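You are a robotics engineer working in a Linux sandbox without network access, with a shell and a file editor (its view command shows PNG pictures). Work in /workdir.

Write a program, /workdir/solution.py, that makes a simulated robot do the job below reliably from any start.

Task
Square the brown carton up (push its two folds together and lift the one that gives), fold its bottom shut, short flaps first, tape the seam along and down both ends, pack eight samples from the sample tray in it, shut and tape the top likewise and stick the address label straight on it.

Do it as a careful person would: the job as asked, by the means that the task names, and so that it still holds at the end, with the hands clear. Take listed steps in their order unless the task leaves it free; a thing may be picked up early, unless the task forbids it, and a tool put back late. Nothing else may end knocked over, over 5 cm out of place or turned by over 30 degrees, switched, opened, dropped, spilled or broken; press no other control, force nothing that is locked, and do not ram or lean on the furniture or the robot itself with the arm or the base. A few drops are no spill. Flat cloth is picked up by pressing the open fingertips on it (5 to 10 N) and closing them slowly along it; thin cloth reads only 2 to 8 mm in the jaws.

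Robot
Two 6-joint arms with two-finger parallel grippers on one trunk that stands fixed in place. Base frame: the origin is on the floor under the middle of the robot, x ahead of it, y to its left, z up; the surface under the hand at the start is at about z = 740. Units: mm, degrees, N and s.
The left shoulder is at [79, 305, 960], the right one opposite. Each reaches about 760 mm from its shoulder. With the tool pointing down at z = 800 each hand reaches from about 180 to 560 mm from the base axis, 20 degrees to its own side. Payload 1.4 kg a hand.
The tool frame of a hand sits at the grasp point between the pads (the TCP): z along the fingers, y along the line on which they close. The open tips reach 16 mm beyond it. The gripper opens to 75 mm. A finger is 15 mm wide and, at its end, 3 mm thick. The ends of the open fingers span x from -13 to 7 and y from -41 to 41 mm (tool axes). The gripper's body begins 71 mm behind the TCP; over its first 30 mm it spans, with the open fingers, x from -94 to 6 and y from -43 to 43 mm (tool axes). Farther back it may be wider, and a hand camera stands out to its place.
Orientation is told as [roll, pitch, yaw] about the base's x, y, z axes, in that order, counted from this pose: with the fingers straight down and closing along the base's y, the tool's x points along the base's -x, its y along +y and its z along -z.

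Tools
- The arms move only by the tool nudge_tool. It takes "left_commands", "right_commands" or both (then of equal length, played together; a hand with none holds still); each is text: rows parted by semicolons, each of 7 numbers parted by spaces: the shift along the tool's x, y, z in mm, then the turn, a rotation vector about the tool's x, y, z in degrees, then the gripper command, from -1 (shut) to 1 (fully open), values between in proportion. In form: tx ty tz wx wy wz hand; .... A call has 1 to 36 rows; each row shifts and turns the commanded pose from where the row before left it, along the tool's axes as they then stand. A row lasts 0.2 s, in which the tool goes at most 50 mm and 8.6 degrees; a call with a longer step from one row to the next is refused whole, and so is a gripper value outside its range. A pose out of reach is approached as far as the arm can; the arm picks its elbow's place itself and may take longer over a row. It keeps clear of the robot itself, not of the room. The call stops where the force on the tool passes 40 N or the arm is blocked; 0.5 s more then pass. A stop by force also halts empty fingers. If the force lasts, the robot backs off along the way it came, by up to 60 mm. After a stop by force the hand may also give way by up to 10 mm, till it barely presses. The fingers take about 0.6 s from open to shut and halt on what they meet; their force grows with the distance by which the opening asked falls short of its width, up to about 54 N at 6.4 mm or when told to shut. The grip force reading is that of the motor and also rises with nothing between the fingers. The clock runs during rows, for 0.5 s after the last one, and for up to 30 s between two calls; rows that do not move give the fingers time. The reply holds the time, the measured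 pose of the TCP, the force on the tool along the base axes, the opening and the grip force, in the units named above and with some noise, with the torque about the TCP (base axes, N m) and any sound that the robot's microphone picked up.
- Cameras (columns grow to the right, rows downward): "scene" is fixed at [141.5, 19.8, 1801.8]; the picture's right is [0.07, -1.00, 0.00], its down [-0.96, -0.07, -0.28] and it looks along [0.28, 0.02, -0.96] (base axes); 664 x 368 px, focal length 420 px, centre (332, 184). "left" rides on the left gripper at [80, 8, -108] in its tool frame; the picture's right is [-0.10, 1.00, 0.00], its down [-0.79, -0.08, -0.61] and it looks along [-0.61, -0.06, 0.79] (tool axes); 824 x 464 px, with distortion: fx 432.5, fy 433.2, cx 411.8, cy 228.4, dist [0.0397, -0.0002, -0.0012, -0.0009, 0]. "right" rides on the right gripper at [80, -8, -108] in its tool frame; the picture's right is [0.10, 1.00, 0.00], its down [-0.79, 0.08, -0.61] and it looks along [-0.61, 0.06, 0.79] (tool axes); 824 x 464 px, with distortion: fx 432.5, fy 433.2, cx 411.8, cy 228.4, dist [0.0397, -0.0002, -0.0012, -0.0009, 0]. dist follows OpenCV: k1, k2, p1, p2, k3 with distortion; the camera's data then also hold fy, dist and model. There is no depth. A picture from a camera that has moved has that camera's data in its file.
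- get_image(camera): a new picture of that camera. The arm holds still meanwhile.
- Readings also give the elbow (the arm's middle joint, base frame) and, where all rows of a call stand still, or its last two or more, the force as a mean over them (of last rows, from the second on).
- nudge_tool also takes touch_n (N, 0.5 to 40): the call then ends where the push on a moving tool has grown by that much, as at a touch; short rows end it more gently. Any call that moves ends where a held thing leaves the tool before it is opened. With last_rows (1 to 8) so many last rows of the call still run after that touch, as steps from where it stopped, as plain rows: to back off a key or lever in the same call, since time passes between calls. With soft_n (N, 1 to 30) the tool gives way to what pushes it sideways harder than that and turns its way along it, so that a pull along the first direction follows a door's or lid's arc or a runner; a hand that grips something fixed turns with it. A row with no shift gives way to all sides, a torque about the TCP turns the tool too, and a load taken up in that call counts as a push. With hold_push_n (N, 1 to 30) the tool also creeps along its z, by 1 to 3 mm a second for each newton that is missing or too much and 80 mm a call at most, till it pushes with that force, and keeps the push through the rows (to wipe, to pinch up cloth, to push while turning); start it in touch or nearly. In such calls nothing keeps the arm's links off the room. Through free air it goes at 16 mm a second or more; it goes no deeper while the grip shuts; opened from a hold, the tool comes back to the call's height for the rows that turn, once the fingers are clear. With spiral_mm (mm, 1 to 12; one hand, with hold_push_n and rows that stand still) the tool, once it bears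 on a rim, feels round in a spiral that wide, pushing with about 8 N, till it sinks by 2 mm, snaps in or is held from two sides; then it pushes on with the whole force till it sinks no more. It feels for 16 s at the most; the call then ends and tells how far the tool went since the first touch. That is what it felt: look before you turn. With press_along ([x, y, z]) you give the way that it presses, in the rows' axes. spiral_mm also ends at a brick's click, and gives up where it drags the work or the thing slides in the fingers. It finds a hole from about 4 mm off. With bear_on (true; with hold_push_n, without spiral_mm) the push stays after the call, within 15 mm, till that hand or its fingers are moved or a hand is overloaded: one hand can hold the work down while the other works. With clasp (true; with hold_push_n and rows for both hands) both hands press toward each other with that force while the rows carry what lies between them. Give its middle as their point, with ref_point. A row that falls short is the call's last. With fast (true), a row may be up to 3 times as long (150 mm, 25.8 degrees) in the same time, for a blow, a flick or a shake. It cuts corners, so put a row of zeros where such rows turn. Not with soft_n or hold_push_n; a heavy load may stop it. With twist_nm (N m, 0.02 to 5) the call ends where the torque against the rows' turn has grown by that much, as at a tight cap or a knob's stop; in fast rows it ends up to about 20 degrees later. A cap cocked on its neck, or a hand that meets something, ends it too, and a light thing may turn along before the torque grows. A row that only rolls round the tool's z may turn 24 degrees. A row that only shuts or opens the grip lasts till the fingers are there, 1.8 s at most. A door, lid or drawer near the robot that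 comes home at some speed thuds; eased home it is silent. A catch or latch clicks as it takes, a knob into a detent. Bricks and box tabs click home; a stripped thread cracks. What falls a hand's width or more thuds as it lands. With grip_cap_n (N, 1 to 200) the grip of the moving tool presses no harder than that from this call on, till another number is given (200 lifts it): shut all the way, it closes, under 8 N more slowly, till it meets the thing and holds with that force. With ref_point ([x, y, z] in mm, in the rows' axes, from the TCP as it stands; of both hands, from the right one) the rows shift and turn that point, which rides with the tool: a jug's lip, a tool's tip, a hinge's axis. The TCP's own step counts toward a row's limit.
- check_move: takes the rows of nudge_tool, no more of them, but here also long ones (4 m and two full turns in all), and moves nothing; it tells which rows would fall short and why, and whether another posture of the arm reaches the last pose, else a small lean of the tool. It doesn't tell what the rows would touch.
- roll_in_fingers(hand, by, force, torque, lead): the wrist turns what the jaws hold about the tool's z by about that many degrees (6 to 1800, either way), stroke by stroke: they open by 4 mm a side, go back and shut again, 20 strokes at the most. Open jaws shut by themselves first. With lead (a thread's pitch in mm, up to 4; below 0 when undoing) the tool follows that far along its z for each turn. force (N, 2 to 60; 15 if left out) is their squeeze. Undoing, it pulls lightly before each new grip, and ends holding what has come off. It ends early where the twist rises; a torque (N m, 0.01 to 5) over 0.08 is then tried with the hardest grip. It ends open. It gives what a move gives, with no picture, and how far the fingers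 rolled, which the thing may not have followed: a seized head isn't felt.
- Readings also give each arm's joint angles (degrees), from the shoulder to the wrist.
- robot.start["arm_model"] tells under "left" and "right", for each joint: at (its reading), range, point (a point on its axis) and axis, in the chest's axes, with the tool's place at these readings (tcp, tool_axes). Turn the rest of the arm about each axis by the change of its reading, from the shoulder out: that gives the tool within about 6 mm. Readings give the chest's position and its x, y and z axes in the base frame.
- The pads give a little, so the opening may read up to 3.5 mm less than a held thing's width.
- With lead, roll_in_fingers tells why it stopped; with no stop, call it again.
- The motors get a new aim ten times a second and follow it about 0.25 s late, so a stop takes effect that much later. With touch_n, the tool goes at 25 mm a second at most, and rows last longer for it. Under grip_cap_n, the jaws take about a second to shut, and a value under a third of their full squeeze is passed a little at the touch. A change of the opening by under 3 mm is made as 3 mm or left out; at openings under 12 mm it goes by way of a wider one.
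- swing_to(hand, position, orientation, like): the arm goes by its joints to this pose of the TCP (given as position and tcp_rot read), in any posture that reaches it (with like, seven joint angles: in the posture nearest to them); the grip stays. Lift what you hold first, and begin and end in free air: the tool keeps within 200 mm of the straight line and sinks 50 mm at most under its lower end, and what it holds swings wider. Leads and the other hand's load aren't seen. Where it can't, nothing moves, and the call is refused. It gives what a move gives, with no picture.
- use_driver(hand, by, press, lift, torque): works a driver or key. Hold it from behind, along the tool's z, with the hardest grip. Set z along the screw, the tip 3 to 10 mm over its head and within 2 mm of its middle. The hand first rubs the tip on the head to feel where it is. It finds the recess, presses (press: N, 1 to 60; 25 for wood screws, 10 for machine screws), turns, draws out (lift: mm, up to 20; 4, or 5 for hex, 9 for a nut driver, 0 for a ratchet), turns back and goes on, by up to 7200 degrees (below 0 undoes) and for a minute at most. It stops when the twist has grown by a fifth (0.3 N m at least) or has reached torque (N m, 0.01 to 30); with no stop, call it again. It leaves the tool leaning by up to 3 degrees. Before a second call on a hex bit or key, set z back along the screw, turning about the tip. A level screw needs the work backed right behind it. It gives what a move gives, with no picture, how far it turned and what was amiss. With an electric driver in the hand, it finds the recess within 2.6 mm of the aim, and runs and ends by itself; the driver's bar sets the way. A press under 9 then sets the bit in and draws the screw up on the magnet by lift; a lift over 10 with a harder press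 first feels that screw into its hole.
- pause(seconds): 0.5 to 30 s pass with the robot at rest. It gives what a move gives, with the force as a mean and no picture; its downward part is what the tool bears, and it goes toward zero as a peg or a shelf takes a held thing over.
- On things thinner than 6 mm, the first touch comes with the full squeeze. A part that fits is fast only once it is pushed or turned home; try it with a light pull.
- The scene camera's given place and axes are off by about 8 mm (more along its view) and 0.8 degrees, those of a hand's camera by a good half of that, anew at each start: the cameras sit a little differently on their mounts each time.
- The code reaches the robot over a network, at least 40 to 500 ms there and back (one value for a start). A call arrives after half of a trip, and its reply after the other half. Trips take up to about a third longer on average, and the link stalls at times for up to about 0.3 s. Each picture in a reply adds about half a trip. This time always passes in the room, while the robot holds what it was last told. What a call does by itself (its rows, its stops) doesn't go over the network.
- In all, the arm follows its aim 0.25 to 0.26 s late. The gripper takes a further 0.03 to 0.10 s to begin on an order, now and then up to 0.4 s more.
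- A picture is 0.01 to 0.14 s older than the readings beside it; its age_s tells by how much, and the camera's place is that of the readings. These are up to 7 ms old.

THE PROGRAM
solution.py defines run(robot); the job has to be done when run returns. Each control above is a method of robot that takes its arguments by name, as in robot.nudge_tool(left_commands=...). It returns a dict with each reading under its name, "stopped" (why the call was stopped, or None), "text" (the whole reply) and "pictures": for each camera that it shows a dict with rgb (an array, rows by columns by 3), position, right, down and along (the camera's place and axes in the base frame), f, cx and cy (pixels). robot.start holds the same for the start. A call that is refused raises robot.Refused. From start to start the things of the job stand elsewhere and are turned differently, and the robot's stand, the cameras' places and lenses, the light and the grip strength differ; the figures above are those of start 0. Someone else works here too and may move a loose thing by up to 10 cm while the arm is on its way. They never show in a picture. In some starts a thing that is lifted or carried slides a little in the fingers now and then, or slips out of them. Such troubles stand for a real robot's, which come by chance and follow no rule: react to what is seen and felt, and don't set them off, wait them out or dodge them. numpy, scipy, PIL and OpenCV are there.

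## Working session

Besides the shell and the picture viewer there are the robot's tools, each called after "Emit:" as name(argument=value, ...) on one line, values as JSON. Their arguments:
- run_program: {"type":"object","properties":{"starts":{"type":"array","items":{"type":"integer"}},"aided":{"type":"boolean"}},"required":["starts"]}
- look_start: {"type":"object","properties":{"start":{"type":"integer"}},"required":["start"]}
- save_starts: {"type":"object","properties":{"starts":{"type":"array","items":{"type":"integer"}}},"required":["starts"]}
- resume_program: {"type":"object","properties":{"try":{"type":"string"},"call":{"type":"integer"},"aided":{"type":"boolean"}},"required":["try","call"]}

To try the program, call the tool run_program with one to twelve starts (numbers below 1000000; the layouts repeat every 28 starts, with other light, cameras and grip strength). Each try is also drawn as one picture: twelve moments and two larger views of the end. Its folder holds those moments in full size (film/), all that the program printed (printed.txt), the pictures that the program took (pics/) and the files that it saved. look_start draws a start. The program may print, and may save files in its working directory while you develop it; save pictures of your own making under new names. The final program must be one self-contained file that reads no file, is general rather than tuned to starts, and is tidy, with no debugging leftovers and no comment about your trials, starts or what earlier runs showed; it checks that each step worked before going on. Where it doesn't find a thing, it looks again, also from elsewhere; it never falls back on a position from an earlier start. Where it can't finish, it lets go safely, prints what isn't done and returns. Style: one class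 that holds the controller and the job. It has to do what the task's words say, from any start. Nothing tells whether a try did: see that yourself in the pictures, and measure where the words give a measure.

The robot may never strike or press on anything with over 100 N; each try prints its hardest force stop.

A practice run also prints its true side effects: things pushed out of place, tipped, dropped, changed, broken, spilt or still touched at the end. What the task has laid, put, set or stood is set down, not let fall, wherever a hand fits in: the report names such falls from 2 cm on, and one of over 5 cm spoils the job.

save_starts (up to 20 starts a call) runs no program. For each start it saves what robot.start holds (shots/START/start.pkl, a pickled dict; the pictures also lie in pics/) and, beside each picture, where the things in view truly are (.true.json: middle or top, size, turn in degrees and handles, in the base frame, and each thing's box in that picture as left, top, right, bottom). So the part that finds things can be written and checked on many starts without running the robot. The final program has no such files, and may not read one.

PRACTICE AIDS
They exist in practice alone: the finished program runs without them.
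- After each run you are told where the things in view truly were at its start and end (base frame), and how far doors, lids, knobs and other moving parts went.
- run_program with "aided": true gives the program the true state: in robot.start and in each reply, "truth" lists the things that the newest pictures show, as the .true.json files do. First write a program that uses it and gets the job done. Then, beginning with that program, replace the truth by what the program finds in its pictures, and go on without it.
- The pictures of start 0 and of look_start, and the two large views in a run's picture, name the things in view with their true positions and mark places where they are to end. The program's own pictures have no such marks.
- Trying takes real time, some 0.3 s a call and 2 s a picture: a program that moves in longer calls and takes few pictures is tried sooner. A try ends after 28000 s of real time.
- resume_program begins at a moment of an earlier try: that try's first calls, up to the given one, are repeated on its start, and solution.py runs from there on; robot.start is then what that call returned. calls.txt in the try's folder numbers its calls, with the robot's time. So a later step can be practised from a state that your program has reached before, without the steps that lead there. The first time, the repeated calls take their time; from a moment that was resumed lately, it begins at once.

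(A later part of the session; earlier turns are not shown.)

Emit:
run_program(starts=[28,31,33,35,36,38,41,44,47,51], aided=true)

```text
start 28: the program ran to its end; ended at 1562 s after 614 calls; force stops 4, the hardest at 46 N; side effects: fs gun is still touched; fs carton back top is still touched; picture: runs/083_start28/film.png
truly, at the start (base frame, mm): brown carton middle [400.0, 99.0, 742.0], turned -90.0 degrees; sample middle [437.0, 299.0, 768.0], turned 90.0 degrees; brown carton inside top [350.0, 99.0, 818.0], turned -90.0 degrees; sample middle [360.0, 287.0, 768.0], turned 104.0 degrees; sample middle [424.0, 382.0, 768.0], turned 97.0 degrees; sample middle [501.0, 395.0, 768.0], turned 108.0 degrees; sample middle [591.0, 324.0, 768.0], turned 87.0 degrees; sample middle [578.0, 407.0, 768.0], turned 94.0 degrees; sample middle [347.0, 370.0, 768.0], turned 111.0 degrees; sample middle [514.0, 312.0, 768.0], turned 101.0 degrees; address label middle [426.0, -384.0, 820.0], turned -92.0 degrees; brown carton front bottom flap middle [306.0, 99.0, 742.0], turned to 0.0 degrees (shut 90.0, open 0.0); brown carton left bottom flap middle [310.0, 134.0, 748.0], turned to 0.0 degrees (shut 90.0, open 0.0); brown carton back bottom flap middle [306.0, -51.0, 751.0], turned to 0.0 degrees (shut 90.0, open 0.0); sample tray middle [469.0, 347.0, 746.0], turned 99.0 degrees; brown carton left wall middle [400.0, 134.0, 748.0], turned to 2.0 degrees (shut 90.0, open 0.0)
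truly, at the end (base frame, mm): brown carton middle [394.0, 43.0, 797.0], turned 19.0 degrees; address label middle [426.0, -384.0, 820.0], turned -92.0 degrees; brown carton left top flap middle [349.0, -54.0, 849.0], turned to 90.0 degrees (shut 90.0, open 0.0); brown carton left wall middle [313.0, -66.0, 797.0], turned to 90.0 degrees (shut 90.0, open 0.0); red tape gun middle [532.0, 0.0, 1087.0], turned 13.0 degrees; brown carton front top flap middle [406.0, 7.0, 853.0], turned to 90.3 degrees (shut 90.0, open 0.0); brown carton back top flap middle [431.0, -66.0, 853.0], turned to 90.3 degrees (shut 90.0, open 0.0); brown carton back wall middle [444.0, -102.0, 797.0], turned to 90.0 degrees (shut 90.0, open 0.0); brown carton front bottom flap middle [406.0, 7.0, 742.0], turned to 90.0 degrees (shut 90.0, open 0.0); brown carton right top flap middle [489.0, -5.0, 849.0], turned to 90.0 degrees (shut 90.0, open 0.0); brown carton right bottom flap middle [489.0, -5.0, 745.0], turned to 89.7 degrees (shut 90.0, open 0.0); tape gun tray middle [424.0, -311.0, 746.0], turned -92.0 degrees; label feeder middle [452.0, -385.0, 782.0], turned -92.0 degrees; sample tray middle [469.0, 347.0, 746.0], turned 99.0 degrees
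truly, parts that move: brown carton front bottom flap turns from 90 (shut) to 0 (open) degrees: 0 at the start, -9.3 to 90.3 on the way, 90 at the end; brown carton left bottom flap turns from 90 (shut) to 0 (open) degrees: 0 at the start, 0 to 140.6 on the way, 89.7 at the end; brown carton back bottom flap turns from 90 (shut) to 0 (open) degrees: 0 at the start, -0.7 to 90.3 on the way, 90 at the end; brown carton left wall turns from 90 (shut) to 0 (open) degrees: 2 at the start, 2 to 103.6 on the way, 90 at the end; brown carton back wall turns from 90 (shut) to 0 (open) degrees: 178 at the start, 45 to 178 on the way, 90 at the end; brown carton left top flap turns from 90 (shut) to 0 (open) degrees: 0 at the start, 0 to 136.3 on the way, 90 at the end; brown carton front top flap turns from 90 (shut) to 0 (open) degrees: 0 at the start, -11.8 to 90.3 on the way, 90.3 at the end; brown carton right top flap turns from 90 (shut) to 0 (open) degrees: -0 at the start, -0 to 134.4 on the way, 90 at the end
7 #189 Mishap: stopped in row 8 (left hand): the force on the tool passed its limit at 42 N (the readings are from af
7 #212 Mishap: stopped in row 8 (left hand): the force on the tool passed its limit at 40 N (the readings are from af
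11 #287 Mishap: the fingers missed the sample
11 #313 Mishap: stopped in row 6 (left hand): the held thing left the tool; the commanded pose is now the measured one
24 #537 Mishap: the tape does not part at the blade
24 #574 Mishap: stopped in row 17 (left hand): the force on the tool passed its limit at 46 N (the readings are from a
24 #611 Mishap: stopped in row 17 (left hand): the force on the tool passed its limit at 42 N (the readings are from a
24 #611 FAIL #611 RuntimeError('a step failed time and again') [('attempt', 1224)]

start 31: the program ran to its end; ended at 1540 s after 579 calls; force stops 1, the hardest at 40 N; side effects: none; picture: runs/083_start31/film.png
truly, at the start (base frame, mm): sample middle [479.0, 507.0, 768.0], turned -112.0 degrees; brown carton inside top [398.0, 177.0, 818.0], turned -118.0 degrees; sample middle [383.0, 444.0, 768.0], turned -94.0 degrees; sample middle [327.0, 543.0, 768.0], turned -115.0 degrees; sample middle [459.0, 425.0, 768.0], turned -105.0 degrees; sample middle [403.0, 525.0, 768.0], turned -101.0 degrees; sample middle [307.0, 462.0, 768.0], turned -108.0 degrees; sample middle [535.0, 407.0, 768.0], turned -91.0 degrees; sample middle [554.0, 489.0, 768.0], turned -98.0 degrees; address label middle [435.0, -364.0, 820.0], turned -90.0 degrees; brown carton back bottom flap middle [290.0, 65.0, 751.0], turned to 0.0 degrees (shut 90.0, open 0.0); brown carton right bottom flap middle [277.0, 32.0, 744.0], turned to -0.0 degrees (shut 90.0, open 0.0); brown carton back wall middle [373.0, 21.0, 751.0], turned to 178.0 degrees (shut 90.0, open 0.0); brown carton front bottom flap middle [359.0, 198.0, 742.0], turned to 0.0 degrees (shut 90.0, open 0.0); brown carton back top flap middle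 [456.0, -22.0, 751.0], turned to 0.0 degrees (shut 90.0, open 0.0); brown carton left bottom flap middle [379.0, 227.0, 748.0], turned to 0.0 degrees (shut 90.0, open 0.0)
truly, at the end (base frame, mm): brown carton middle [397.0, 57.0, 797.0], turned 20.0 degrees; address label middle [434.0, -43.0, 855.0], turned -70.0 degrees; brown carton left top flap middle [354.0, -41.0, 849.0], turned to 90.0 degrees (shut 90.0, open 0.0); brown carton front top flap middle [410.0, 21.0, 853.0], turned to 90.3 degrees (shut 90.0, open 0.0); brown carton left wall middle [318.0, -54.0, 797.0], turned to 90.2 degrees (shut 90.0, open 0.0); brown carton back top flap middle [436.0, -52.0, 853.0], turned to 90.3 degrees (shut 90.0, open 0.0); brown carton back wall middle [450.0, -88.0, 797.0], turned to 89.8 degrees (shut 90.0, open 0.0); brown carton right top flap middle [492.0, 10.0, 849.0], turned to 90.0 degrees (shut 90.0, open 0.0); red tape gun middle [430.0, -217.0, 774.0], turned 2.0 degrees; brown carton front bottom flap middle [410.0, 21.0, 742.0], turned to 90.0 degrees (shut 90.0, open 0.0); brown carton back bottom flap middle [436.0, -52.0, 742.0], turned to 90.0 degrees (shut 90.0, open 0.0); tape gun tray middle [430.0, -291.0, 746.0], turned -90.0 degrees; brown carton right wall middle [528.0, 23.0, 797.0], turned to 90.2 degrees (shut 90.0, open 0.0); label feeder middle [461.0, -364.0, 782.0], turned -90.0 degrees; sample tray middle [431.0, 475.0, 746.0], turned -103.0 degrees
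truly, parts that move: brown carton back bottom flap turns from 90 (shut) to 0 (open) degrees: 0 at the start, 0 to 90.3 on the way, 90 at the end; brown carton right bottom flap turns from 90 (shut) to 0 (open) degrees: -0 at the start, -0 to 141.6 on the way, 89.7 at the end; brown carton back wall turns from 90 (shut) to 0 (open) degrees: 178 at the start, 45 to 178 on the way, 89.8 at the end; brown carton front bottom flap turns from 90 (shut) to 0 (open) degrees: 0 at the start, -11 to 90.3 on the way, 90 at the end; brown carton back top flap turns from 90 (shut) to 0 (open) degrees: 0 at the start, 0 to 90.3 on the way, 90.3 at the end; brown carton left bottom flap turns from 90 (shut) to 0 (open) degrees: 0 at the start, 0 to 141.9 on the way, 89.7 at the end; brown carton left wall turns from 90 (shut) to 0 (open) degrees: 2 at the start, 2 to 104.3 on the way, 90.2 at the end; brown carton left top flap turns from 90 (shut) to 0 (open) degrees: 0 at the start, 0 to 136.3 on the way, 90 at the end
6 #176 Mishap: the tape does not part at the blade
7 #245 Mishap: stopped in row 1 (left hand): the force on the tool passed its limit at 40 N (the readings are from af
15 #368 Mishap: the fingers missed the sample
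25 #579 done

start 33: the program ran to its end; ended at 375 s after 149 calls; force stops 2, the hardest at 51 N; side effects: fs carton left bottom is still touched; fs carton back bottom is still touched; fs carton front bottom is still touched; picture: runs/083_start33/film.png
truly, at the start (base frame, mm): brown carton middle [349.0, 166.0, 742.0], turned -114.0 degrees; sample middle [344.0, 602.0, 768.0], turned -143.0 degrees; brown carton inside top [304.0, 186.0, 818.0], turned -114.0 degrees; sample middle [403.0, 551.0, 768.0], turned -129.0 degrees; sample middle [520.0, 448.0, 768.0], turned -126.0 degrees; sample middle [462.0, 499.0, 768.0], turned -140.0 degrees; sample middle [406.0, 436.0, 768.0], turned -133.0 degrees; sample middle [348.0, 488.0, 768.0], turned -122.0 degrees; sample middle [465.0, 385.0, 768.0], turned -119.0 degrees; sample middle [289.0, 539.0, 768.0], turned -136.0 degrees; address label middle [385.0, -364.0, 820.0], turned -90.0 degrees; brown carton back wall middle [289.0, 29.0, 751.0], turned to 178.0 degrees (shut 90.0, open 0.0); brown carton back bottom flap middle [203.0, 66.0, 751.0], turned to 0.0 degrees (shut 90.0, open 0.0); brown carton back top flap middle [375.0, -9.0, 751.0], turned to 0.0 degrees (shut 90.0, open 0.0); sample tray middle [405.0, 494.0, 746.0], turned -131.0 degrees; brown carton front bottom flap middle [263.0, 204.0, 742.0], turned to 0.0 degrees (shut 90.0, open 0.0)
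truly, at the end (base frame, mm): brown carton middle [285.0, -5.0, 871.0], turned 49.0 degrees; sample middle [344.0, 602.0, 768.0], turned -143.0 degrees; brown carton inside top [228.0, 46.0, 921.0], turned 49.0 degrees; sample middle [403.0, 551.0, 768.0], turned -129.0 degrees; sample middle [520.0, 448.0, 768.0], turned -126.0 degrees; sample middle [462.0, 499.0, 768.0], turned -140.0 degrees; sample middle [406.0, 436.0, 768.0], turned -133.0 degrees; sample middle [348.0, 488.0, 768.0], turned -122.0 degrees; sample middle [465.0, 385.0, 768.0], turned -119.0 degrees; sample middle [289.0, 539.0, 768.0], turned -136.0 degrees; address label middle [385.0, -364.0, 820.0], turned -90.0 degrees; brown carton back bottom flap middle [379.0, 113.0, 965.0], turned to 1.5 degrees (shut 90.0, open 0.0); brown carton right bottom flap middle [407.0, 135.0, 961.0], turned to -1.0 degrees (shut 90.0, open 0.0); brown carton front bottom flap middle [285.0, -4.0, 965.0], turned to 1.4 degrees (shut 90.0, open 0.0); brown carton back wall middle [378.0, 114.0, 871.0], turned to 178.0 degrees (shut 90.0, open 0.0); brown carton right wall middle [406.0, 136.0, 871.0], turned to 2.0 degrees (shut 90.0, open 0.0)
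truly, parts that move: brown carton back wall turns from 90 (shut) to 0 (open) degrees: 178 at the start, 45 to 178 on the way, 178 at the end; brown carton back bottom flap turns from 90 (shut) to 0 (open) degrees: 0 at the start, -1.7 to 1.5 on the way, 1.5 at the end; brown carton back top flap turns from 90 (shut) to 0 (open) degrees: 0 at the start, 0 to 0 on the way, 0 at the end; brown carton front bottom flap turns from 90 (shut) to 0 (open) degrees: 0 at the start, -2.1 to 1.4 on the way, 1.4 at the end; brown carton left bottom flap turns from 90 (shut) to 0 (open) degrees: 0 at the start, -0.8 to 7.3 on the way, -0.8 at the end; brown carton left wall turns from 90 (shut) to 0 (open) degrees: 2 at the start, 2 to 105.6 on the way, 2 at the end; brown carton left top flap turns from 90 (shut) to 0 (open) degrees: 0 at the start, 0 to 1.3 on the way, 1.3 at the end; brown carton front top flap turns from 90 (shut) to 0 (open) degrees: 0 at the start, 0 to 0.1 on the way, 0.1 at the end
3 #102 Mishap: stopped in row 21 (left hand): the force on the tool passed its limit at 51 N (the readings are from a
3 #119 Mishap: the carton does not show as it should
3 #146 Mishap: stopped in row 26 (right hand): the force on the tool passed its limit at 42 N (the readings are from 
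3 #146 FAIL #146 RuntimeError('a step failed time and again') [('attempt', 1224)]

start 35: the program ran to its end; ended at 1820 s after 638 calls; force stops 2, the hardest at 42 N; side effects: none; picture: runs/083_start35/film.png
truly, at the start (base frame, mm): brown carton middle [296.0, 117.0, 742.0], turned -92.0 degrees; sample middle [356.0, 474.0, 768.0], turned -102.0 degrees; brown carton inside top [246.0, 119.0, 818.0], turned -92.0 degrees; sample middle [507.0, 437.0, 768.0], turned -99.0 degrees; sample middle [487.0, 356.0, 768.0], turned -92.0 degrees; sample middle [336.0, 393.0, 768.0], turned -95.0 degrees; sample middle [412.0, 374.0, 768.0], turned -106.0 degrees; sample middle [432.0, 456.0, 768.0], turned -113.0 degrees; sample middle [280.0, 493.0, 768.0], turned -116.0 degrees; sample middle [260.0, 412.0, 768.0], turned -109.0 degrees; address label middle [385.0, -414.0, 820.0], turned -90.0 degrees; brown carton back wall middle [289.0, -33.0, 751.0], turned to 178.0 degrees (shut 90.0, open 0.0); brown carton back bottom flap middle [195.0, -29.0, 751.0], turned to 0.0 degrees (shut 90.0, open 0.0); sample tray middle [384.0, 424.0, 746.0], turned -104.0 degrees; brown carton back top flap middle [383.0, -37.0, 751.0], turned to 0.0 degrees (shut 90.0, open 0.0); brown carton left wall middle [297.0, 152.0, 748.0], turned to 2.0 degrees (shut 90.0, open 0.0)
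truly, at the end (base frame, mm): brown carton middle [392.0, 37.0, 797.0], turned 17.0 degrees; address label middle [427.0, -65.0, 855.0], turned -73.0 degrees; red tape gun middle [377.0, -266.0, 774.0], turned 1.0 degrees; label feeder middle [411.0, -414.0, 782.0], turned -90.0 degrees; sample tray middle [384.0, 424.0, 746.0], turned -104.0 degrees; tape gun tray middle [380.0, -341.0, 746.0], turned -90.0 degrees; brown carton back wall middle [435.0, -110.0, 797.0], turned to 89.5 degrees (shut 90.0, open 0.0); brown carton back top flap middle [424.0, -73.0, 853.0], turned to 90.3 degrees (shut 90.0, open 0.0); carton leaflet middle [737.0, 247.0, 873.0], turned -99.0 degrees; brown carton right top flap middle [484.0, -14.0, 849.0], turned to 90.0 degrees (shut 90.0, open 0.0); blue t-shirt middle [728.0, -556.0, 789.0], its own corners (two of the hem, then the upper outer ends) [[846.0, -560.0, 747.0], [703.0, -571.0, 746.0], [844.0, -492.0, 746.0], [802.0, -620.0, 746.0]], the middle of its top edge [591.0, -534.0, 749.0], 12% lying open; brown carton left top flap middle [343.0, -58.0, 849.0], turned to 90.0 degrees (shut 90.0, open 0.0); laundry basket middle [725.0, -554.0, 780.0], turned -90.0 degrees; brown carton front top flap middle [403.0, 1.0, 853.0], turned to 90.3 degrees (shut 90.0, open 0.0); brown carton left wall middle [307.0, -69.0, 797.0], turned to 90.5 degrees (shut 90.0, open 0.0)
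truly, parts that move: brown carton back wall turns from 90 (shut) to 0 (open) degrees: 178 at the start, 45 to 178 on the way, 89.5 at the end; brown carton back bottom flap turns from 90 (shut) to 0 (open) degrees: 0 at the start, 0 to 90.3 on the way, 90 at the end; brown carton back top flap turns from 90 (shut) to 0 (open) degrees: 0 at the start, -0.3 to 90.3 on the way, 90.3 at the end; brown carton left wall turns from 90 (shut) to 0 (open) degrees: 2 at the start, 2 to 107.8 on the way, 90.5 at the end; brown carton front bottom flap turns from 90 (shut) to 0 (open) degrees: 0 at the start, -4.2 to 90.3 on the way, 90 at the end; brown carton left top flap turns from 90 (shut) to 0 (open) degrees: 0 at the start, 0 to 134.9 on the way, 90 at the end; brown carton front top flap turns from 90 (shut) to 0 (open) degrees: 0 at the start, -15.4 to 90.3 on the way, 90.3 at the end; brown carton right top flap turns from 90 (shut) to 0 (open) degrees: -0 at the start, -0 to 135.9 on the way, 90 at the end
7 #200 Mishap: stopped in row 8 (left hand): the force on the tool passed its limit at 42 N (the readings are from af
7 #223 Mishap: stopped in row 8 (left hand): the force on the tool passed its limit at 40 N (the readings are from af
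24 #502 Mishap: the carton does not slide into place
25 #593 Mishap: the label is not straight on the carton
25 #614 Mishap: I find no label
25 #635 Mishap: I find no label
25 #635 FAIL #635 RuntimeError('a step failed time and again') [('attempt', 1224)]

start 36: the program ran to its end; ended at 1515 s after 576 calls; force stops 2, the hardest at 45 N; side effects: none; picture: runs/083_start36/film.png
truly, at the start (base frame, mm): brown carton middle [405.0, -64.0, 742.0], turned -103.0 degrees; sample middle [462.0, 144.0, 768.0], turned -11.0 degrees; brown carton inside top [357.0, -53.0, 818.0], turned -103.0 degrees; sample middle [457.0, 378.0, 768.0], turned 6.0 degrees; sample middle [541.0, 380.0, 768.0], turned 13.0 degrees; sample middle [546.0, 146.0, 768.0], turned -4.0 degrees; sample middle [461.0, 222.0, 768.0], turned 3.0 degrees; sample middle [459.0, 300.0, 768.0], turned -8.0 degrees; sample middle [543.0, 302.0, 768.0], turned -1.0 degrees; sample middle [544.0, 224.0, 768.0], turned 10.0 degrees; brown carton left bottom flap middle [325.0, -10.0, 748.0], turned to 0.0 degrees (shut 90.0, open 0.0); brown carton front bottom flap middle [314.0, -44.0, 742.0], turned to 0.0 degrees (shut 90.0, open 0.0); brown carton back bottom flap middle [281.0, -190.0, 751.0], turned to 0.0 degrees (shut 90.0, open 0.0); brown carton left wall middle [413.0, -30.0, 748.0], turned to 2.0 degrees (shut 90.0, open 0.0); sample tray middle [502.0, 262.0, 746.0], turned 1.0 degrees; brown carton back wall middle [372.0, -210.0, 751.0], turned to 178.0 degrees (shut 90.0, open 0.0)
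truly, at the end (base frame, mm): brown carton middle [398.0, 27.0, 797.0], turned 16.0 degrees; sample middle [355.0, -99.0, 770.0], turned -165.0 degrees; address label middle [429.0, -75.0, 855.0], turned -74.0 degrees; brown carton left top flap middle [347.0, -67.0, 849.0], turned to 90.0 degrees (shut 90.0, open 0.0); brown carton front top flap middle [408.0, -9.0, 853.0], turned to 90.3 degrees (shut 90.0, open 0.0); brown carton back top flap middle [428.0, -84.0, 853.0], turned to 90.3 degrees (shut 90.0, open 0.0); brown carton left wall middle [310.0, -77.0, 797.0], turned to 90.5 degrees (shut 90.0, open 0.0); brown carton back wall middle [438.0, -121.0, 797.0], turned to 89.5 degrees (shut 90.0, open 0.0); brown carton right top flap middle [489.0, -27.0, 849.0], turned to 90.0 degrees (shut 90.0, open 0.0); brown carton front bottom flap middle [408.0, -9.0, 742.0], turned to 90.0 degrees (shut 90.0, open 0.0); brown carton right wall middle [526.0, -17.0, 797.0], turned to 90.5 degrees (shut 90.0, open 0.0); sample tray middle [502.0, 262.0, 746.0], turned 1.0 degrees; red tape gun middle [427.0, -417.0, 774.0], turned 3.0 degrees; tape gun tray middle [430.0, -491.0, 746.0], turned -90.0 degrees
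truly, parts that move: brown carton left bottom flap turns from 90 (shut) to 0 (open) degrees: 0 at the start, 0 to 140.7 on the way, 89.7 at the end; brown carton front bottom flap turns from 90 (shut) to 0 (open) degrees: 0 at the start, -6.1 to 90.3 on the way, 90 at the end; brown carton back bottom flap turns from 90 (shut) to 0 (open) degrees: 0 at the start, -0.1 to 90.3 on the way, 89.9 at the end; brown carton left wall turns from 90 (shut) to 0 (open) degrees: 2 at the start, 2 to 135 on the way, 90.5 at the end; brown carton back wall turns from 90 (shut) to 0 (open) degrees: 178 at the start, 45 to 178 on the way, 89.5 at the end; brown carton back top flap turns from 90 (shut) to 0 (open) degrees: 0 at the start, 0 to 90.3 on the way, 90.3 at the end; brown carton front top flap turns from 90 (shut) to 0 (open) degrees: 0 at the start, -18.2 to 90.3 on the way, 90.3 at the end; brown carton left top flap turns from 90 (shut) to 0 (open) degrees: 0 at the start, 0 to 136.3 on the way, 90 at the end
6 #176 Mishap: the tape does not part at the blade
7 #244 Mishap: stopped in row 8 (left hand): the force on the tool passed its limit at 45 N (the readings are from af
7 #267 Mishap: stopped in row 8 (left hand): the force on the tool passed its limit at 42 N (the readings are from af
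25 #576 done

start 38: the program ran to its end; ended at 696 s after 241 calls; force stops 3, the hardest at 44 N; side effects: fs carton is still touched; fs carton back is still touched; picture: runs/083_start38/film.png
truly, at the start (base frame, mm): brown carton middle [399.0, 94.0, 742.0], turned -106.0 degrees; sample middle [477.0, 411.0, 768.0], turned 82.0 degrees; brown carton inside top [351.0, 108.0, 818.0], turned -106.0 degrees; sample middle [377.0, 353.0, 768.0], turned 64.0 degrees; sample middle [303.0, 376.0, 768.0], turned 78.0 degrees; sample middle [551.0, 388.0, 768.0], turned 68.0 degrees; sample middle [452.0, 330.0, 768.0], turned 75.0 degrees; sample middle [526.0, 307.0, 768.0], turned 61.0 degrees; sample middle [328.0, 457.0, 768.0], turned 85.0 degrees; sample middle [402.0, 434.0, 768.0], turned 71.0 degrees; brown carton back bottom flap middle [268.0, -25.0, 751.0], turned to 0.0 degrees (shut 90.0, open 0.0); brown carton back wall middle [359.0, -50.0, 751.0], turned to 178.0 degrees (shut 90.0, open 0.0); brown carton front bottom flap middle [309.0, 120.0, 742.0], turned to 0.0 degrees (shut 90.0, open 0.0); brown carton left bottom flap middle [322.0, 152.0, 748.0], turned to 0.0 degrees (shut 90.0, open 0.0); brown carton left wall middle [409.0, 128.0, 748.0], turned to 2.0 degrees (shut 90.0, open 0.0); brown carton back top flap middle [449.0, -75.0, 751.0], turned to 0.0 degrees (shut 90.0, open 0.0)
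truly, at the end (base frame, mm): brown carton middle [390.0, 43.0, 871.0], turned -157.0 degrees; brown carton inside top [421.0, -27.0, 921.0], turned -157.0 degrees; sample middle [551.0, 388.0, 768.0], turned 68.0 degrees; sample middle [452.0, 330.0, 768.0], turned 75.0 degrees; sample middle [526.0, 307.0, 768.0], turned 61.0 degrees; address label middle [435.0, -464.0, 820.0], turned -90.0 degrees; brown carton back wall middle [452.0, -97.0, 871.0], turned to 89.7 degrees (shut 90.0, open 0.0); brown carton front bottom flap middle [405.0, 8.0, 927.0], turned to 90.3 degrees (shut 90.0, open 0.0); brown carton back bottom flap middle [437.0, -62.0, 927.0], turned to 90.3 degrees (shut 90.0, open 0.0); brown carton front top flap middle [390.0, 44.0, 778.0], turned to -1.2 degrees (shut 90.0, open 0.0); brown carton back top flap middle [452.0, -97.0, 778.0], turned to 1.2 degrees (shut 90.0, open 0.0); brown carton left wall middle [524.0, 17.0, 871.0], turned to 90.3 degrees (shut 90.0, open 0.0); brown carton right bottom flap middle [354.0, -56.0, 923.0], turned to 90.0 degrees (shut 90.0, open 0.0); brown carton left top flap middle [523.0, 17.0, 782.0], turned to 1.2 degrees (shut 90.0, open 0.0); brown carton right wall middle [319.0, -72.0, 871.0], turned to 90.3 degrees (shut 90.0, open 0.0); brown carton right top flap middle [319.0, -72.0, 782.0], turned to 0.0 degrees (shut 90.0, open 0.0)
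truly, parts that move: brown carton back bottom flap turns from 90 (shut) to 0 (open) degrees: 0 at the start, -0.7 to 90.3 on the way, 90.3 at the end; brown carton back wall turns from 90 (shut) to 0 (open) degrees: 178 at the start, 45 to 178 on the way, 89.7 at the end; brown carton front bottom flap turns from 90 (shut) to 0 (open) degrees: 0 at the start, -4.5 to 90.3 on the way, 90.3 at the end; brown carton left bottom flap turns from 90 (shut) to 0 (open) degrees: 0 at the start, 0 to 140.5 on the way, 90 at the end; brown carton left wall turns from 90 (shut) to 0 (open) degrees: 2 at the start, 2 to 135 on the way, 90.3 at the end; brown carton back top flap turns from 90 (shut) to 0 (open) degrees: 0 at the start, 0 to 1.9 on the way, 1.2 at the end; brown carton left top flap turns from 90 (shut) to 0 (open) degrees: 0 at the start, 0 to 2.4 on the way, 1.2 at the end; brown carton front top flap turns from 90 (shut) to 0 (open) degrees: 0 at the start, -1.5 to 0 on the way, -1.2 at the end
7 #192 Mishap: stopped in row 8 (left hand): the force on the tool passed its limit at 44 N (the readings are from af
7 #215 Mishap: stopped in row 8 (left hand): the force on the tool passed its limit at 43 N (the readings are from af
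7 #238 Mishap: stopped in row 8 (left hand): the force on the tool passed its limit at 41 N (the readings are from af
7 #238 FAIL #238 RuntimeError('a step failed time and again') [('attempt', 1224)]

start 41: the program ran to its end; ended at 760 s after 297 calls; force stops 2, the hardest at 42 N; side effects: fs carton is still touched; fs carton back is still touched; picture: runs/083_start41/film.png
truly, at the start (base frame, mm): brown carton middle [494.0, 110.0, 742.0], turned -95.0 degrees; sample middle [567.0, 499.0, 768.0], turned -62.0 degrees; brown carton inside top [445.0, 114.0, 818.0], turned -95.0 degrees; sample middle [351.0, 410.0, 768.0], turned -79.0 degrees; sample middle [527.0, 392.0, 768.0], turned -69.0 degrees; sample middle [423.0, 440.0, 768.0], turned -65.0 degrees; sample middle [455.0, 362.0, 768.0], turned -58.0 degrees; sample middle [383.0, 332.0, 768.0], turned -72.0 degrees; sample middle [495.0, 469.0, 768.0], turned -76.0 degrees; sample middle [599.0, 422.0, 768.0], turned -55.0 degrees; address label middle [485.0, -414.0, 820.0], turned -90.0 degrees; brown carton back bottom flap middle [389.0, -32.0, 751.0], turned to 0.0 degrees (shut 90.0, open 0.0); brown carton front bottom flap middle [401.0, 118.0, 742.0], turned to 0.0 degrees (shut 90.0, open 0.0); brown carton left bottom flap middle [407.0, 152.0, 748.0], turned to 0.0 degrees (shut 90.0, open 0.0); brown carton back wall middle [482.0, -39.0, 751.0], turned to 178.0 degrees (shut 90.0, open 0.0); brown carton left wall middle [497.0, 145.0, 748.0], turned to 2.0 degrees (shut 90.0, open 0.0)
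truly, at the end (base frame, mm): brown carton middle [373.0, 29.0, 871.0], turned -154.0 degrees; sample middle [567.0, 499.0, 768.0], turned -62.0 degrees; brown carton inside top [407.0, -39.0, 921.0], turned -154.0 degrees; sample middle [351.0, 410.0, 768.0], turned -79.0 degrees; sample middle [527.0, 392.0, 768.0], turned -69.0 degrees; sample middle [423.0, 440.0, 768.0], turned -65.0 degrees; sample middle [455.0, 362.0, 768.0], turned -58.0 degrees; sample middle [383.0, 332.0, 768.0], turned -72.0 degrees; sample middle [495.0, 469.0, 768.0], turned -76.0 degrees; sample middle [599.0, 422.0, 768.0], turned -55.0 degrees; address label middle [485.0, -414.0, 820.0], turned -90.0 degrees; brown carton back wall middle [442.0, -108.0, 871.0], turned to 89.7 degrees (shut 90.0, open 0.0); brown carton front bottom flap middle [390.0, -5.0, 927.0], turned to 90.3 degrees (shut 90.0, open 0.0); brown carton back bottom flap middle [425.0, -74.0, 927.0], turned to 90.3 degrees (shut 90.0, open 0.0); brown carton front top flap middle [373.0, 30.0, 778.0], turned to -1.4 degrees (shut 90.0, open 0.0); brown carton back top flap middle [441.0, -107.0, 778.0], turned to 1.1 degrees (shut 90.0, open 0.0)
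truly, parts that move: brown carton back bottom flap turns from 90 (shut) to 0 (open) degrees: 0 at the start, -1.3 to 90.3 on the way, 90.3 at the end; brown carton front bottom flap turns from 90 (shut) to 0 (open) degrees: 0 at the start, -7.1 to 90.3 on the way, 90.3 at the end; brown carton left bottom flap turns from 90 (shut) to 0 (open) degrees: 0 at the start, 0 to 137.9 on the way, 90 at the end; brown carton back wall turns from 90 (shut) to 0 (open) degrees: 178 at the start, 45 to 178 on the way, 89.7 at the end; brown carton left wall turns from 90 (shut) to 0 (open) degrees: 2 at the start, 2 to 105.6 on the way, 90.3 at the end; brown carton right wall turns from 90 (shut) to 0 (open) degrees: 2 at the start, 2 to 90.4 on the way, 90.3 at the end; brown carton left top flap turns from 90 (shut) to 0 (open) degrees: 0 at the start, 0 to 2.8 on the way, 1.3 at the end; brown carton right top flap turns from 90 (shut) to 0 (open) degrees: -0 at the start, -0 to -0 on the way, -0 at the end
6 #180 Mishap: the tape does not part at the blade
7 #248 Mishap: stopped in row 8 (left hand): the force on the tool passed its limit at 42 N (the readings are from af
7 #271 Mishap: stopped in row 8 (left hand): the force on the tool passed its limit at 40 N (the readings are from af
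7 #294 Mishap: stopped in row 8 (left hand): the arm was blocked (hand on something outside); the commanded pose is n
7 #294 FAIL #294 RuntimeError('a step failed time and again') [('attempt', 1224)]

start 44: the program ran to its end; ended at 368 s after 146 calls; force stops 0; side effects: fs carton is still touched; picture: runs/083_start44/film.png
truly, at the start (base frame, mm): sample middle [667.0, 436.0, 768.0], turned -71.0 degrees; brown carton inside top [463.0, 188.0, 818.0], turned -78.0 degrees; sample middle [435.0, 407.0, 768.0], turned -88.0 degrees; sample middle [512.0, 417.0, 768.0], turned -74.0 degrees; sample middle [657.0, 519.0, 768.0], turned -78.0 degrees; sample middle [425.0, 491.0, 768.0], turned -95.0 degrees; sample middle [579.0, 510.0, 768.0], turned -92.0 degrees; sample middle [590.0, 426.0, 768.0], turned -85.0 degrees; sample middle [502.0, 500.0, 768.0], turned -81.0 degrees; address label middle [535.0, -364.0, 820.0], turned -90.0 degrees; brown carton back bottom flap middle [451.0, 33.0, 751.0], turned to 0.0 degrees (shut 90.0, open 0.0); brown carton right bottom flap middle [462.0, -1.0, 744.0], turned to -0.0 degrees (shut 90.0, open 0.0); brown carton front bottom flap middle [420.0, 179.0, 742.0], turned to 0.0 degrees (shut 90.0, open 0.0); brown carton left bottom flap middle [417.0, 214.0, 748.0], turned to 0.0 degrees (shut 90.0, open 0.0); brown carton back wall middle [543.0, 52.0, 751.0], turned to 178.0 degrees (shut 90.0, open 0.0); brown carton left wall middle [505.0, 233.0, 748.0], turned to 2.0 degrees (shut 90.0, open 0.0)
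truly, at the end (base frame, mm): brown carton middle [188.0, 8.0, 813.0], turned -90.0 degrees; sample middle [667.0, 436.0, 768.0], turned -71.0 degrees; brown carton inside top [228.0, 8.0, 895.0], turned -90.0 degrees; sample middle [435.0, 407.0, 768.0], turned -88.0 degrees; sample middle [512.0, 417.0, 768.0], turned -74.0 degrees; sample middle [657.0, 519.0, 768.0], turned -78.0 degrees; sample middle [425.0, 491.0, 768.0], turned -95.0 degrees; sample middle [579.0, 510.0, 768.0], turned -92.0 degrees; sample middle [590.0, 426.0, 768.0], turned -85.0 degrees; sample middle [502.0, 500.0, 768.0], turned -81.0 degrees; address label middle [535.0, -364.0, 820.0], turned -90.0 degrees; brown carton left bottom flap middle [208.0, 115.0, 929.0], turned to 1.3 degrees (shut 90.0, open 0.0); brown carton right bottom flap middle [207.0, -107.0, 929.0], turned to 1.3 degrees (shut 90.0, open 0.0); brown carton back bottom flap middle [271.0, 0.0, 972.0], turned to 0.1 degrees (shut 90.0, open 0.0); brown carton left wall middle [254.0, 116.0, 852.0], turned to 86.9 degrees (shut 90.0, open 0.0); brown carton right wall middle [254.0, -108.0, 852.0], turned to 86.9 degrees (shut 90.0, open 0.0)
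truly, parts that move: brown carton back bottom flap turns from 90 (shut) to 0 (open) degrees: 0 at the start, 0 to 0.1 on the way, 0.1 at the end; brown carton right bottom flap turns from 90 (shut) to 0 (open) degrees: -0 at the start, -0 to 9.4 on the way, 1.3 at the end; brown carton front bottom flap turns from 90 (shut) to 0 (open) degrees: 0 at the start, 0 to 0.4 on the way, 0.2 at the end; brown carton left bottom flap turns from 90 (shut) to 0 (open) degrees: 0 at the start, 0 to 9 on the way, 1.3 at the end; brown carton back wall turns from 90 (shut) to 0 (open) degrees: 178 at the start, 45 to 178 on the way, 93.1 at the end; brown carton left wall turns from 90 (shut) to 0 (open) degrees: 2 at the start, 2 to 107.1 on the way, 86.9 at the end; brown carton left top flap turns from 90 (shut) to 0 (open) degrees: 0 at the start, 0 to 1.4 on the way, 1.1 at the end; brown carton front top flap turns from 90 (shut) to 0 (open) degrees: 0 at the start, 0 to 0 on the way, 0 at the end
2 #109 Mishap: the carton does not show as it should
2 #126 Mishap: the carton does not show as it should
2 #143 Mishap: the carton does not show as it should
2 #143 FAIL #143 RuntimeError('a step failed time and again') [('attempt', 1224)]

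start 47: the program ran to its end; ended at 1300 s after 523 calls; force stops 1, the hardest at 42 N; side effects: none; picture: runs/083_start47/film.png
truly, at the start (base frame, mm): brown carton middle [500.0, 149.0, 742.0], turned -90.0 degrees; sample middle [486.0, 441.0, 768.0], turned -88.0 degrees; brown carton inside top [450.0, 149.0, 818.0], turned -90.0 degrees; sample middle [486.0, 357.0, 768.0], turned -81.0 degrees; sample middle [408.0, 357.0, 768.0], turned -95.0 degrees; sample middle [642.0, 357.0, 768.0], turned -78.0 degrees; sample middle [564.0, 441.0, 768.0], turned -99.0 degrees; sample middle [408.0, 441.0, 768.0], turned -102.0 degrees; sample middle [564.0, 357.0, 768.0], turned -92.0 degrees; sample middle [642.0, 441.0, 768.0], turned -85.0 degrees; address label middle [535.0, -364.0, 820.0], turned -90.0 degrees; brown carton back bottom flap middle [406.0, -1.0, 751.0], turned to 0.0 degrees (shut 90.0, open 0.0); brown carton front bottom flap middle [406.0, 149.0, 742.0], turned to 0.0 degrees (shut 90.0, open 0.0); brown carton back wall middle [500.0, -1.0, 751.0], turned to 178.0 degrees (shut 90.0, open 0.0); sample tray middle [525.0, 399.0, 746.0], turned -90.0 degrees; brown carton left bottom flap middle [410.0, 184.0, 748.0], turned to 0.0 degrees (shut 90.0, open 0.0)
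truly, at the end (base frame, mm): brown carton middle [408.0, 54.0, 797.0], turned 20.0 degrees; address label middle [446.0, -45.0, 855.0], turned -71.0 degrees; brown carton left top flap middle [365.0, -43.0, 849.0], turned to 90.0 degrees (shut 90.0, open 0.0); brown carton front top flap middle [421.0, 18.0, 853.0], turned to 90.3 degrees (shut 90.0, open 0.0); brown carton left wall middle [329.0, -56.0, 797.0], turned to 90.0 degrees (shut 90.0, open 0.0); brown carton back top flap middle [447.0, -55.0, 853.0], turned to 90.3 degrees (shut 90.0, open 0.0); brown carton back wall middle [460.0, -91.0, 797.0], turned to 90.0 degrees (shut 90.0, open 0.0); brown carton right top flap middle [503.0, 7.0, 849.0], turned to 90.0 degrees (shut 90.0, open 0.0); brown carton front bottom flap middle [421.0, 18.0, 742.0], turned to 90.0 degrees (shut 90.0, open 0.0); brown carton back bottom flap middle [447.0, -55.0, 742.0], turned to 90.0 degrees (shut 90.0, open 0.0); brown carton right wall middle [539.0, 19.0, 797.0], turned to 90.0 degrees (shut 90.0, open 0.0); red tape gun middle [529.0, -217.0, 774.0], turned 1.0 degrees; tape gun tray middle [530.0, -291.0, 746.0], turned -90.0 degrees; label feeder middle [561.0, -364.0, 782.0], turned -90.0 degrees; sample tray middle [525.0, 399.0, 746.0], turned -90.0 degrees
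truly, parts that move: brown carton back bottom flap turns from 90 (shut) to 0 (open) degrees: 0 at the start, -0.1 to 90.3 on the way, 90 at the end; brown carton front bottom flap turns from 90 (shut) to 0 (open) degrees: 0 at the start, -10 to 90.3 on the way, 90 at the end; brown carton back wall turns from 90 (shut) to 0 (open) degrees: 178 at the start, 45 to 178 on the way, 90 at the end; brown carton left bottom flap turns from 90 (shut) to 0 (open) degrees: 0 at the start, 0 to 140.3 on the way, 89.8 at the end; brown carton left wall turns from 90 (shut) to 0 (open) degrees: 2 at the start, 2 to 105.8 on the way, 90 at the end; brown carton left top flap turns from 90 (shut) to 0 (open) degrees: 0 at the start, 0 to 136.3 on the way, 90 at the end; brown carton front top flap turns from 90 (shut) to 0 (open) degrees: 0 at the start, -17.6 to 90.3 on the way, 90.3 at the end; brown carton right wall turns from 90 (shut) to 0 (open) degrees: 2 at the start, 2 to 135 on the way, 90 at the end
7 #189 Mishap: stopped in row 8 (left hand): the force on the tool passed its limit at 42 N (the readings are from af
16 #326 Mishap: the fingers missed the sample
25 #523 done

start 51: the program ran to its end; ended at 1653 s after 655 calls; force stops 2, the hardest at 42 N; side effects: none; picture: runs/083_start51/film.png
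truly, at the start (base frame, mm): brown carton middle [455.0, 94.0, 742.0], turned -97.0 degrees; sample middle [535.0, 439.0, 768.0], turned -23.0 degrees; brown carton inside top [406.0, 101.0, 818.0], turned -97.0 degrees; sample middle [429.0, 396.0, 768.0], turned -19.0 degrees; sample middle [479.0, 293.0, 768.0], turned -26.0 degrees; sample middle [564.0, 512.0, 768.0], turned -9.0 degrees; sample middle [485.0, 542.0, 768.0], turned -16.0 degrees; sample middle [507.0, 366.0, 768.0], turned -12.0 degrees; sample middle [401.0, 324.0, 768.0], turned -33.0 degrees; sample middle [457.0, 469.0, 768.0], turned -30.0 degrees; address label middle [485.0, -414.0, 820.0], turned -90.0 degrees; brown carton back bottom flap middle [342.0, -42.0, 751.0], turned to 0.0 degrees (shut 90.0, open 0.0); brown carton front bottom flap middle [362.0, 106.0, 742.0], turned to 0.0 degrees (shut 90.0, open 0.0); brown carton left bottom flap middle [370.0, 141.0, 748.0], turned to 0.0 degrees (shut 90.0, open 0.0); brown carton back wall middle [435.0, -54.0, 751.0], turned to 178.0 degrees (shut 90.0, open 0.0); brown carton left wall middle [460.0, 129.0, 748.0], turned to 2.0 degrees (shut 90.0, open 0.0)
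truly, at the end (base frame, mm): brown carton middle [417.0, 36.0, 797.0], turned 18.0 degrees; address label middle [452.0, -65.0, 856.0], turned -71.0 degrees; brown carton left top flap middle [371.0, -60.0, 849.0], turned to 90.0 degrees (shut 90.0, open 0.0); brown carton front top flap middle [429.0, 0.0, 853.0], turned to 90.3 degrees (shut 90.0, open 0.0); brown carton left wall middle [335.0, -72.0, 797.0], turned to 90.1 degrees (shut 90.0, open 0.0); brown carton back top flap middle [453.0, -74.0, 853.0], turned to 90.3 degrees (shut 90.0, open 0.0); brown carton back wall middle [465.0, -110.0, 797.0], turned to 89.9 degrees (shut 90.0, open 0.0); brown carton right top flap middle [511.0, -14.0, 849.0], turned to 90.0 degrees (shut 90.0, open 0.0); brown carton front bottom flap middle [429.0, 0.0, 742.0], turned to 90.0 degrees (shut 90.0, open 0.0); brown carton back bottom flap middle [453.0, -74.0, 742.0], turned to 90.0 degrees (shut 90.0, open 0.0); brown carton right wall middle [547.0, -2.0, 797.0], turned to 90.1 degrees (shut 90.0, open 0.0); red tape gun middle [490.0, -268.0, 774.0], turned 3.0 degrees; tape gun tray middle [480.0, -341.0, 746.0], turned -90.0 degrees; label feeder middle [511.0, -414.0, 782.0], turned -90.0 degrees; sample tray middle [482.0, 418.0, 746.0], turned -21.0 degrees
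truly, parts that move: brown carton back bottom flap turns from 90 (shut) to 0 (open) degrees: 0 at the start, 0 to 90.3 on the way, 90 at the end; brown carton front bottom flap turns from 90 (shut) to 0 (open) degrees: 0 at the start, -6.4 to 90.3 on the way, 90 at the end; brown carton left bottom flap turns from 90 (shut) to 0 (open) degrees: 0 at the start, 0 to 141.6 on the way, 89.7 at the end; brown carton back wall turns from 90 (shut) to 0 (open) degrees: 178 at the start, 45 to 178 on the way, 89.9 at the end; brown carton left wall turns from 90 (shut) to 0 (open) degrees: 2 at the start, 2 to 106.3 on the way, 90.1 at the end; brown carton left top flap turns from 90 (shut) to 0 (open) degrees: 0 at the start, 0 to 136.3 on the way, 90 at the end; brown carton right top flap turns from 90 (shut) to 0 (open) degrees: -0 at the start, -0 to 136.3 on the way, 90 at the end; brown carton back top flap turns from 90 (shut) to 0 (open) degrees: 0 at the start, -0.3 to 90.4 on the way, 90.3 at the end
6 #176 Mishap: the tape does not part at the blade
7 #244 Mishap: stopped in row 8 (left hand): the force on the tool passed its limit at 42 N (the readings are from af
7 #267 Mishap: stopped in row 8 (left hand): the force on the tool passed its limit at 41 N (the readings are from af
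11 #344 Mishap: stopped in row 7 (left hand): the held thing left the tool; the commanded pose is now the measured one
24 #568 Mishap: the tape does not part at the blade
25 #655 done
```

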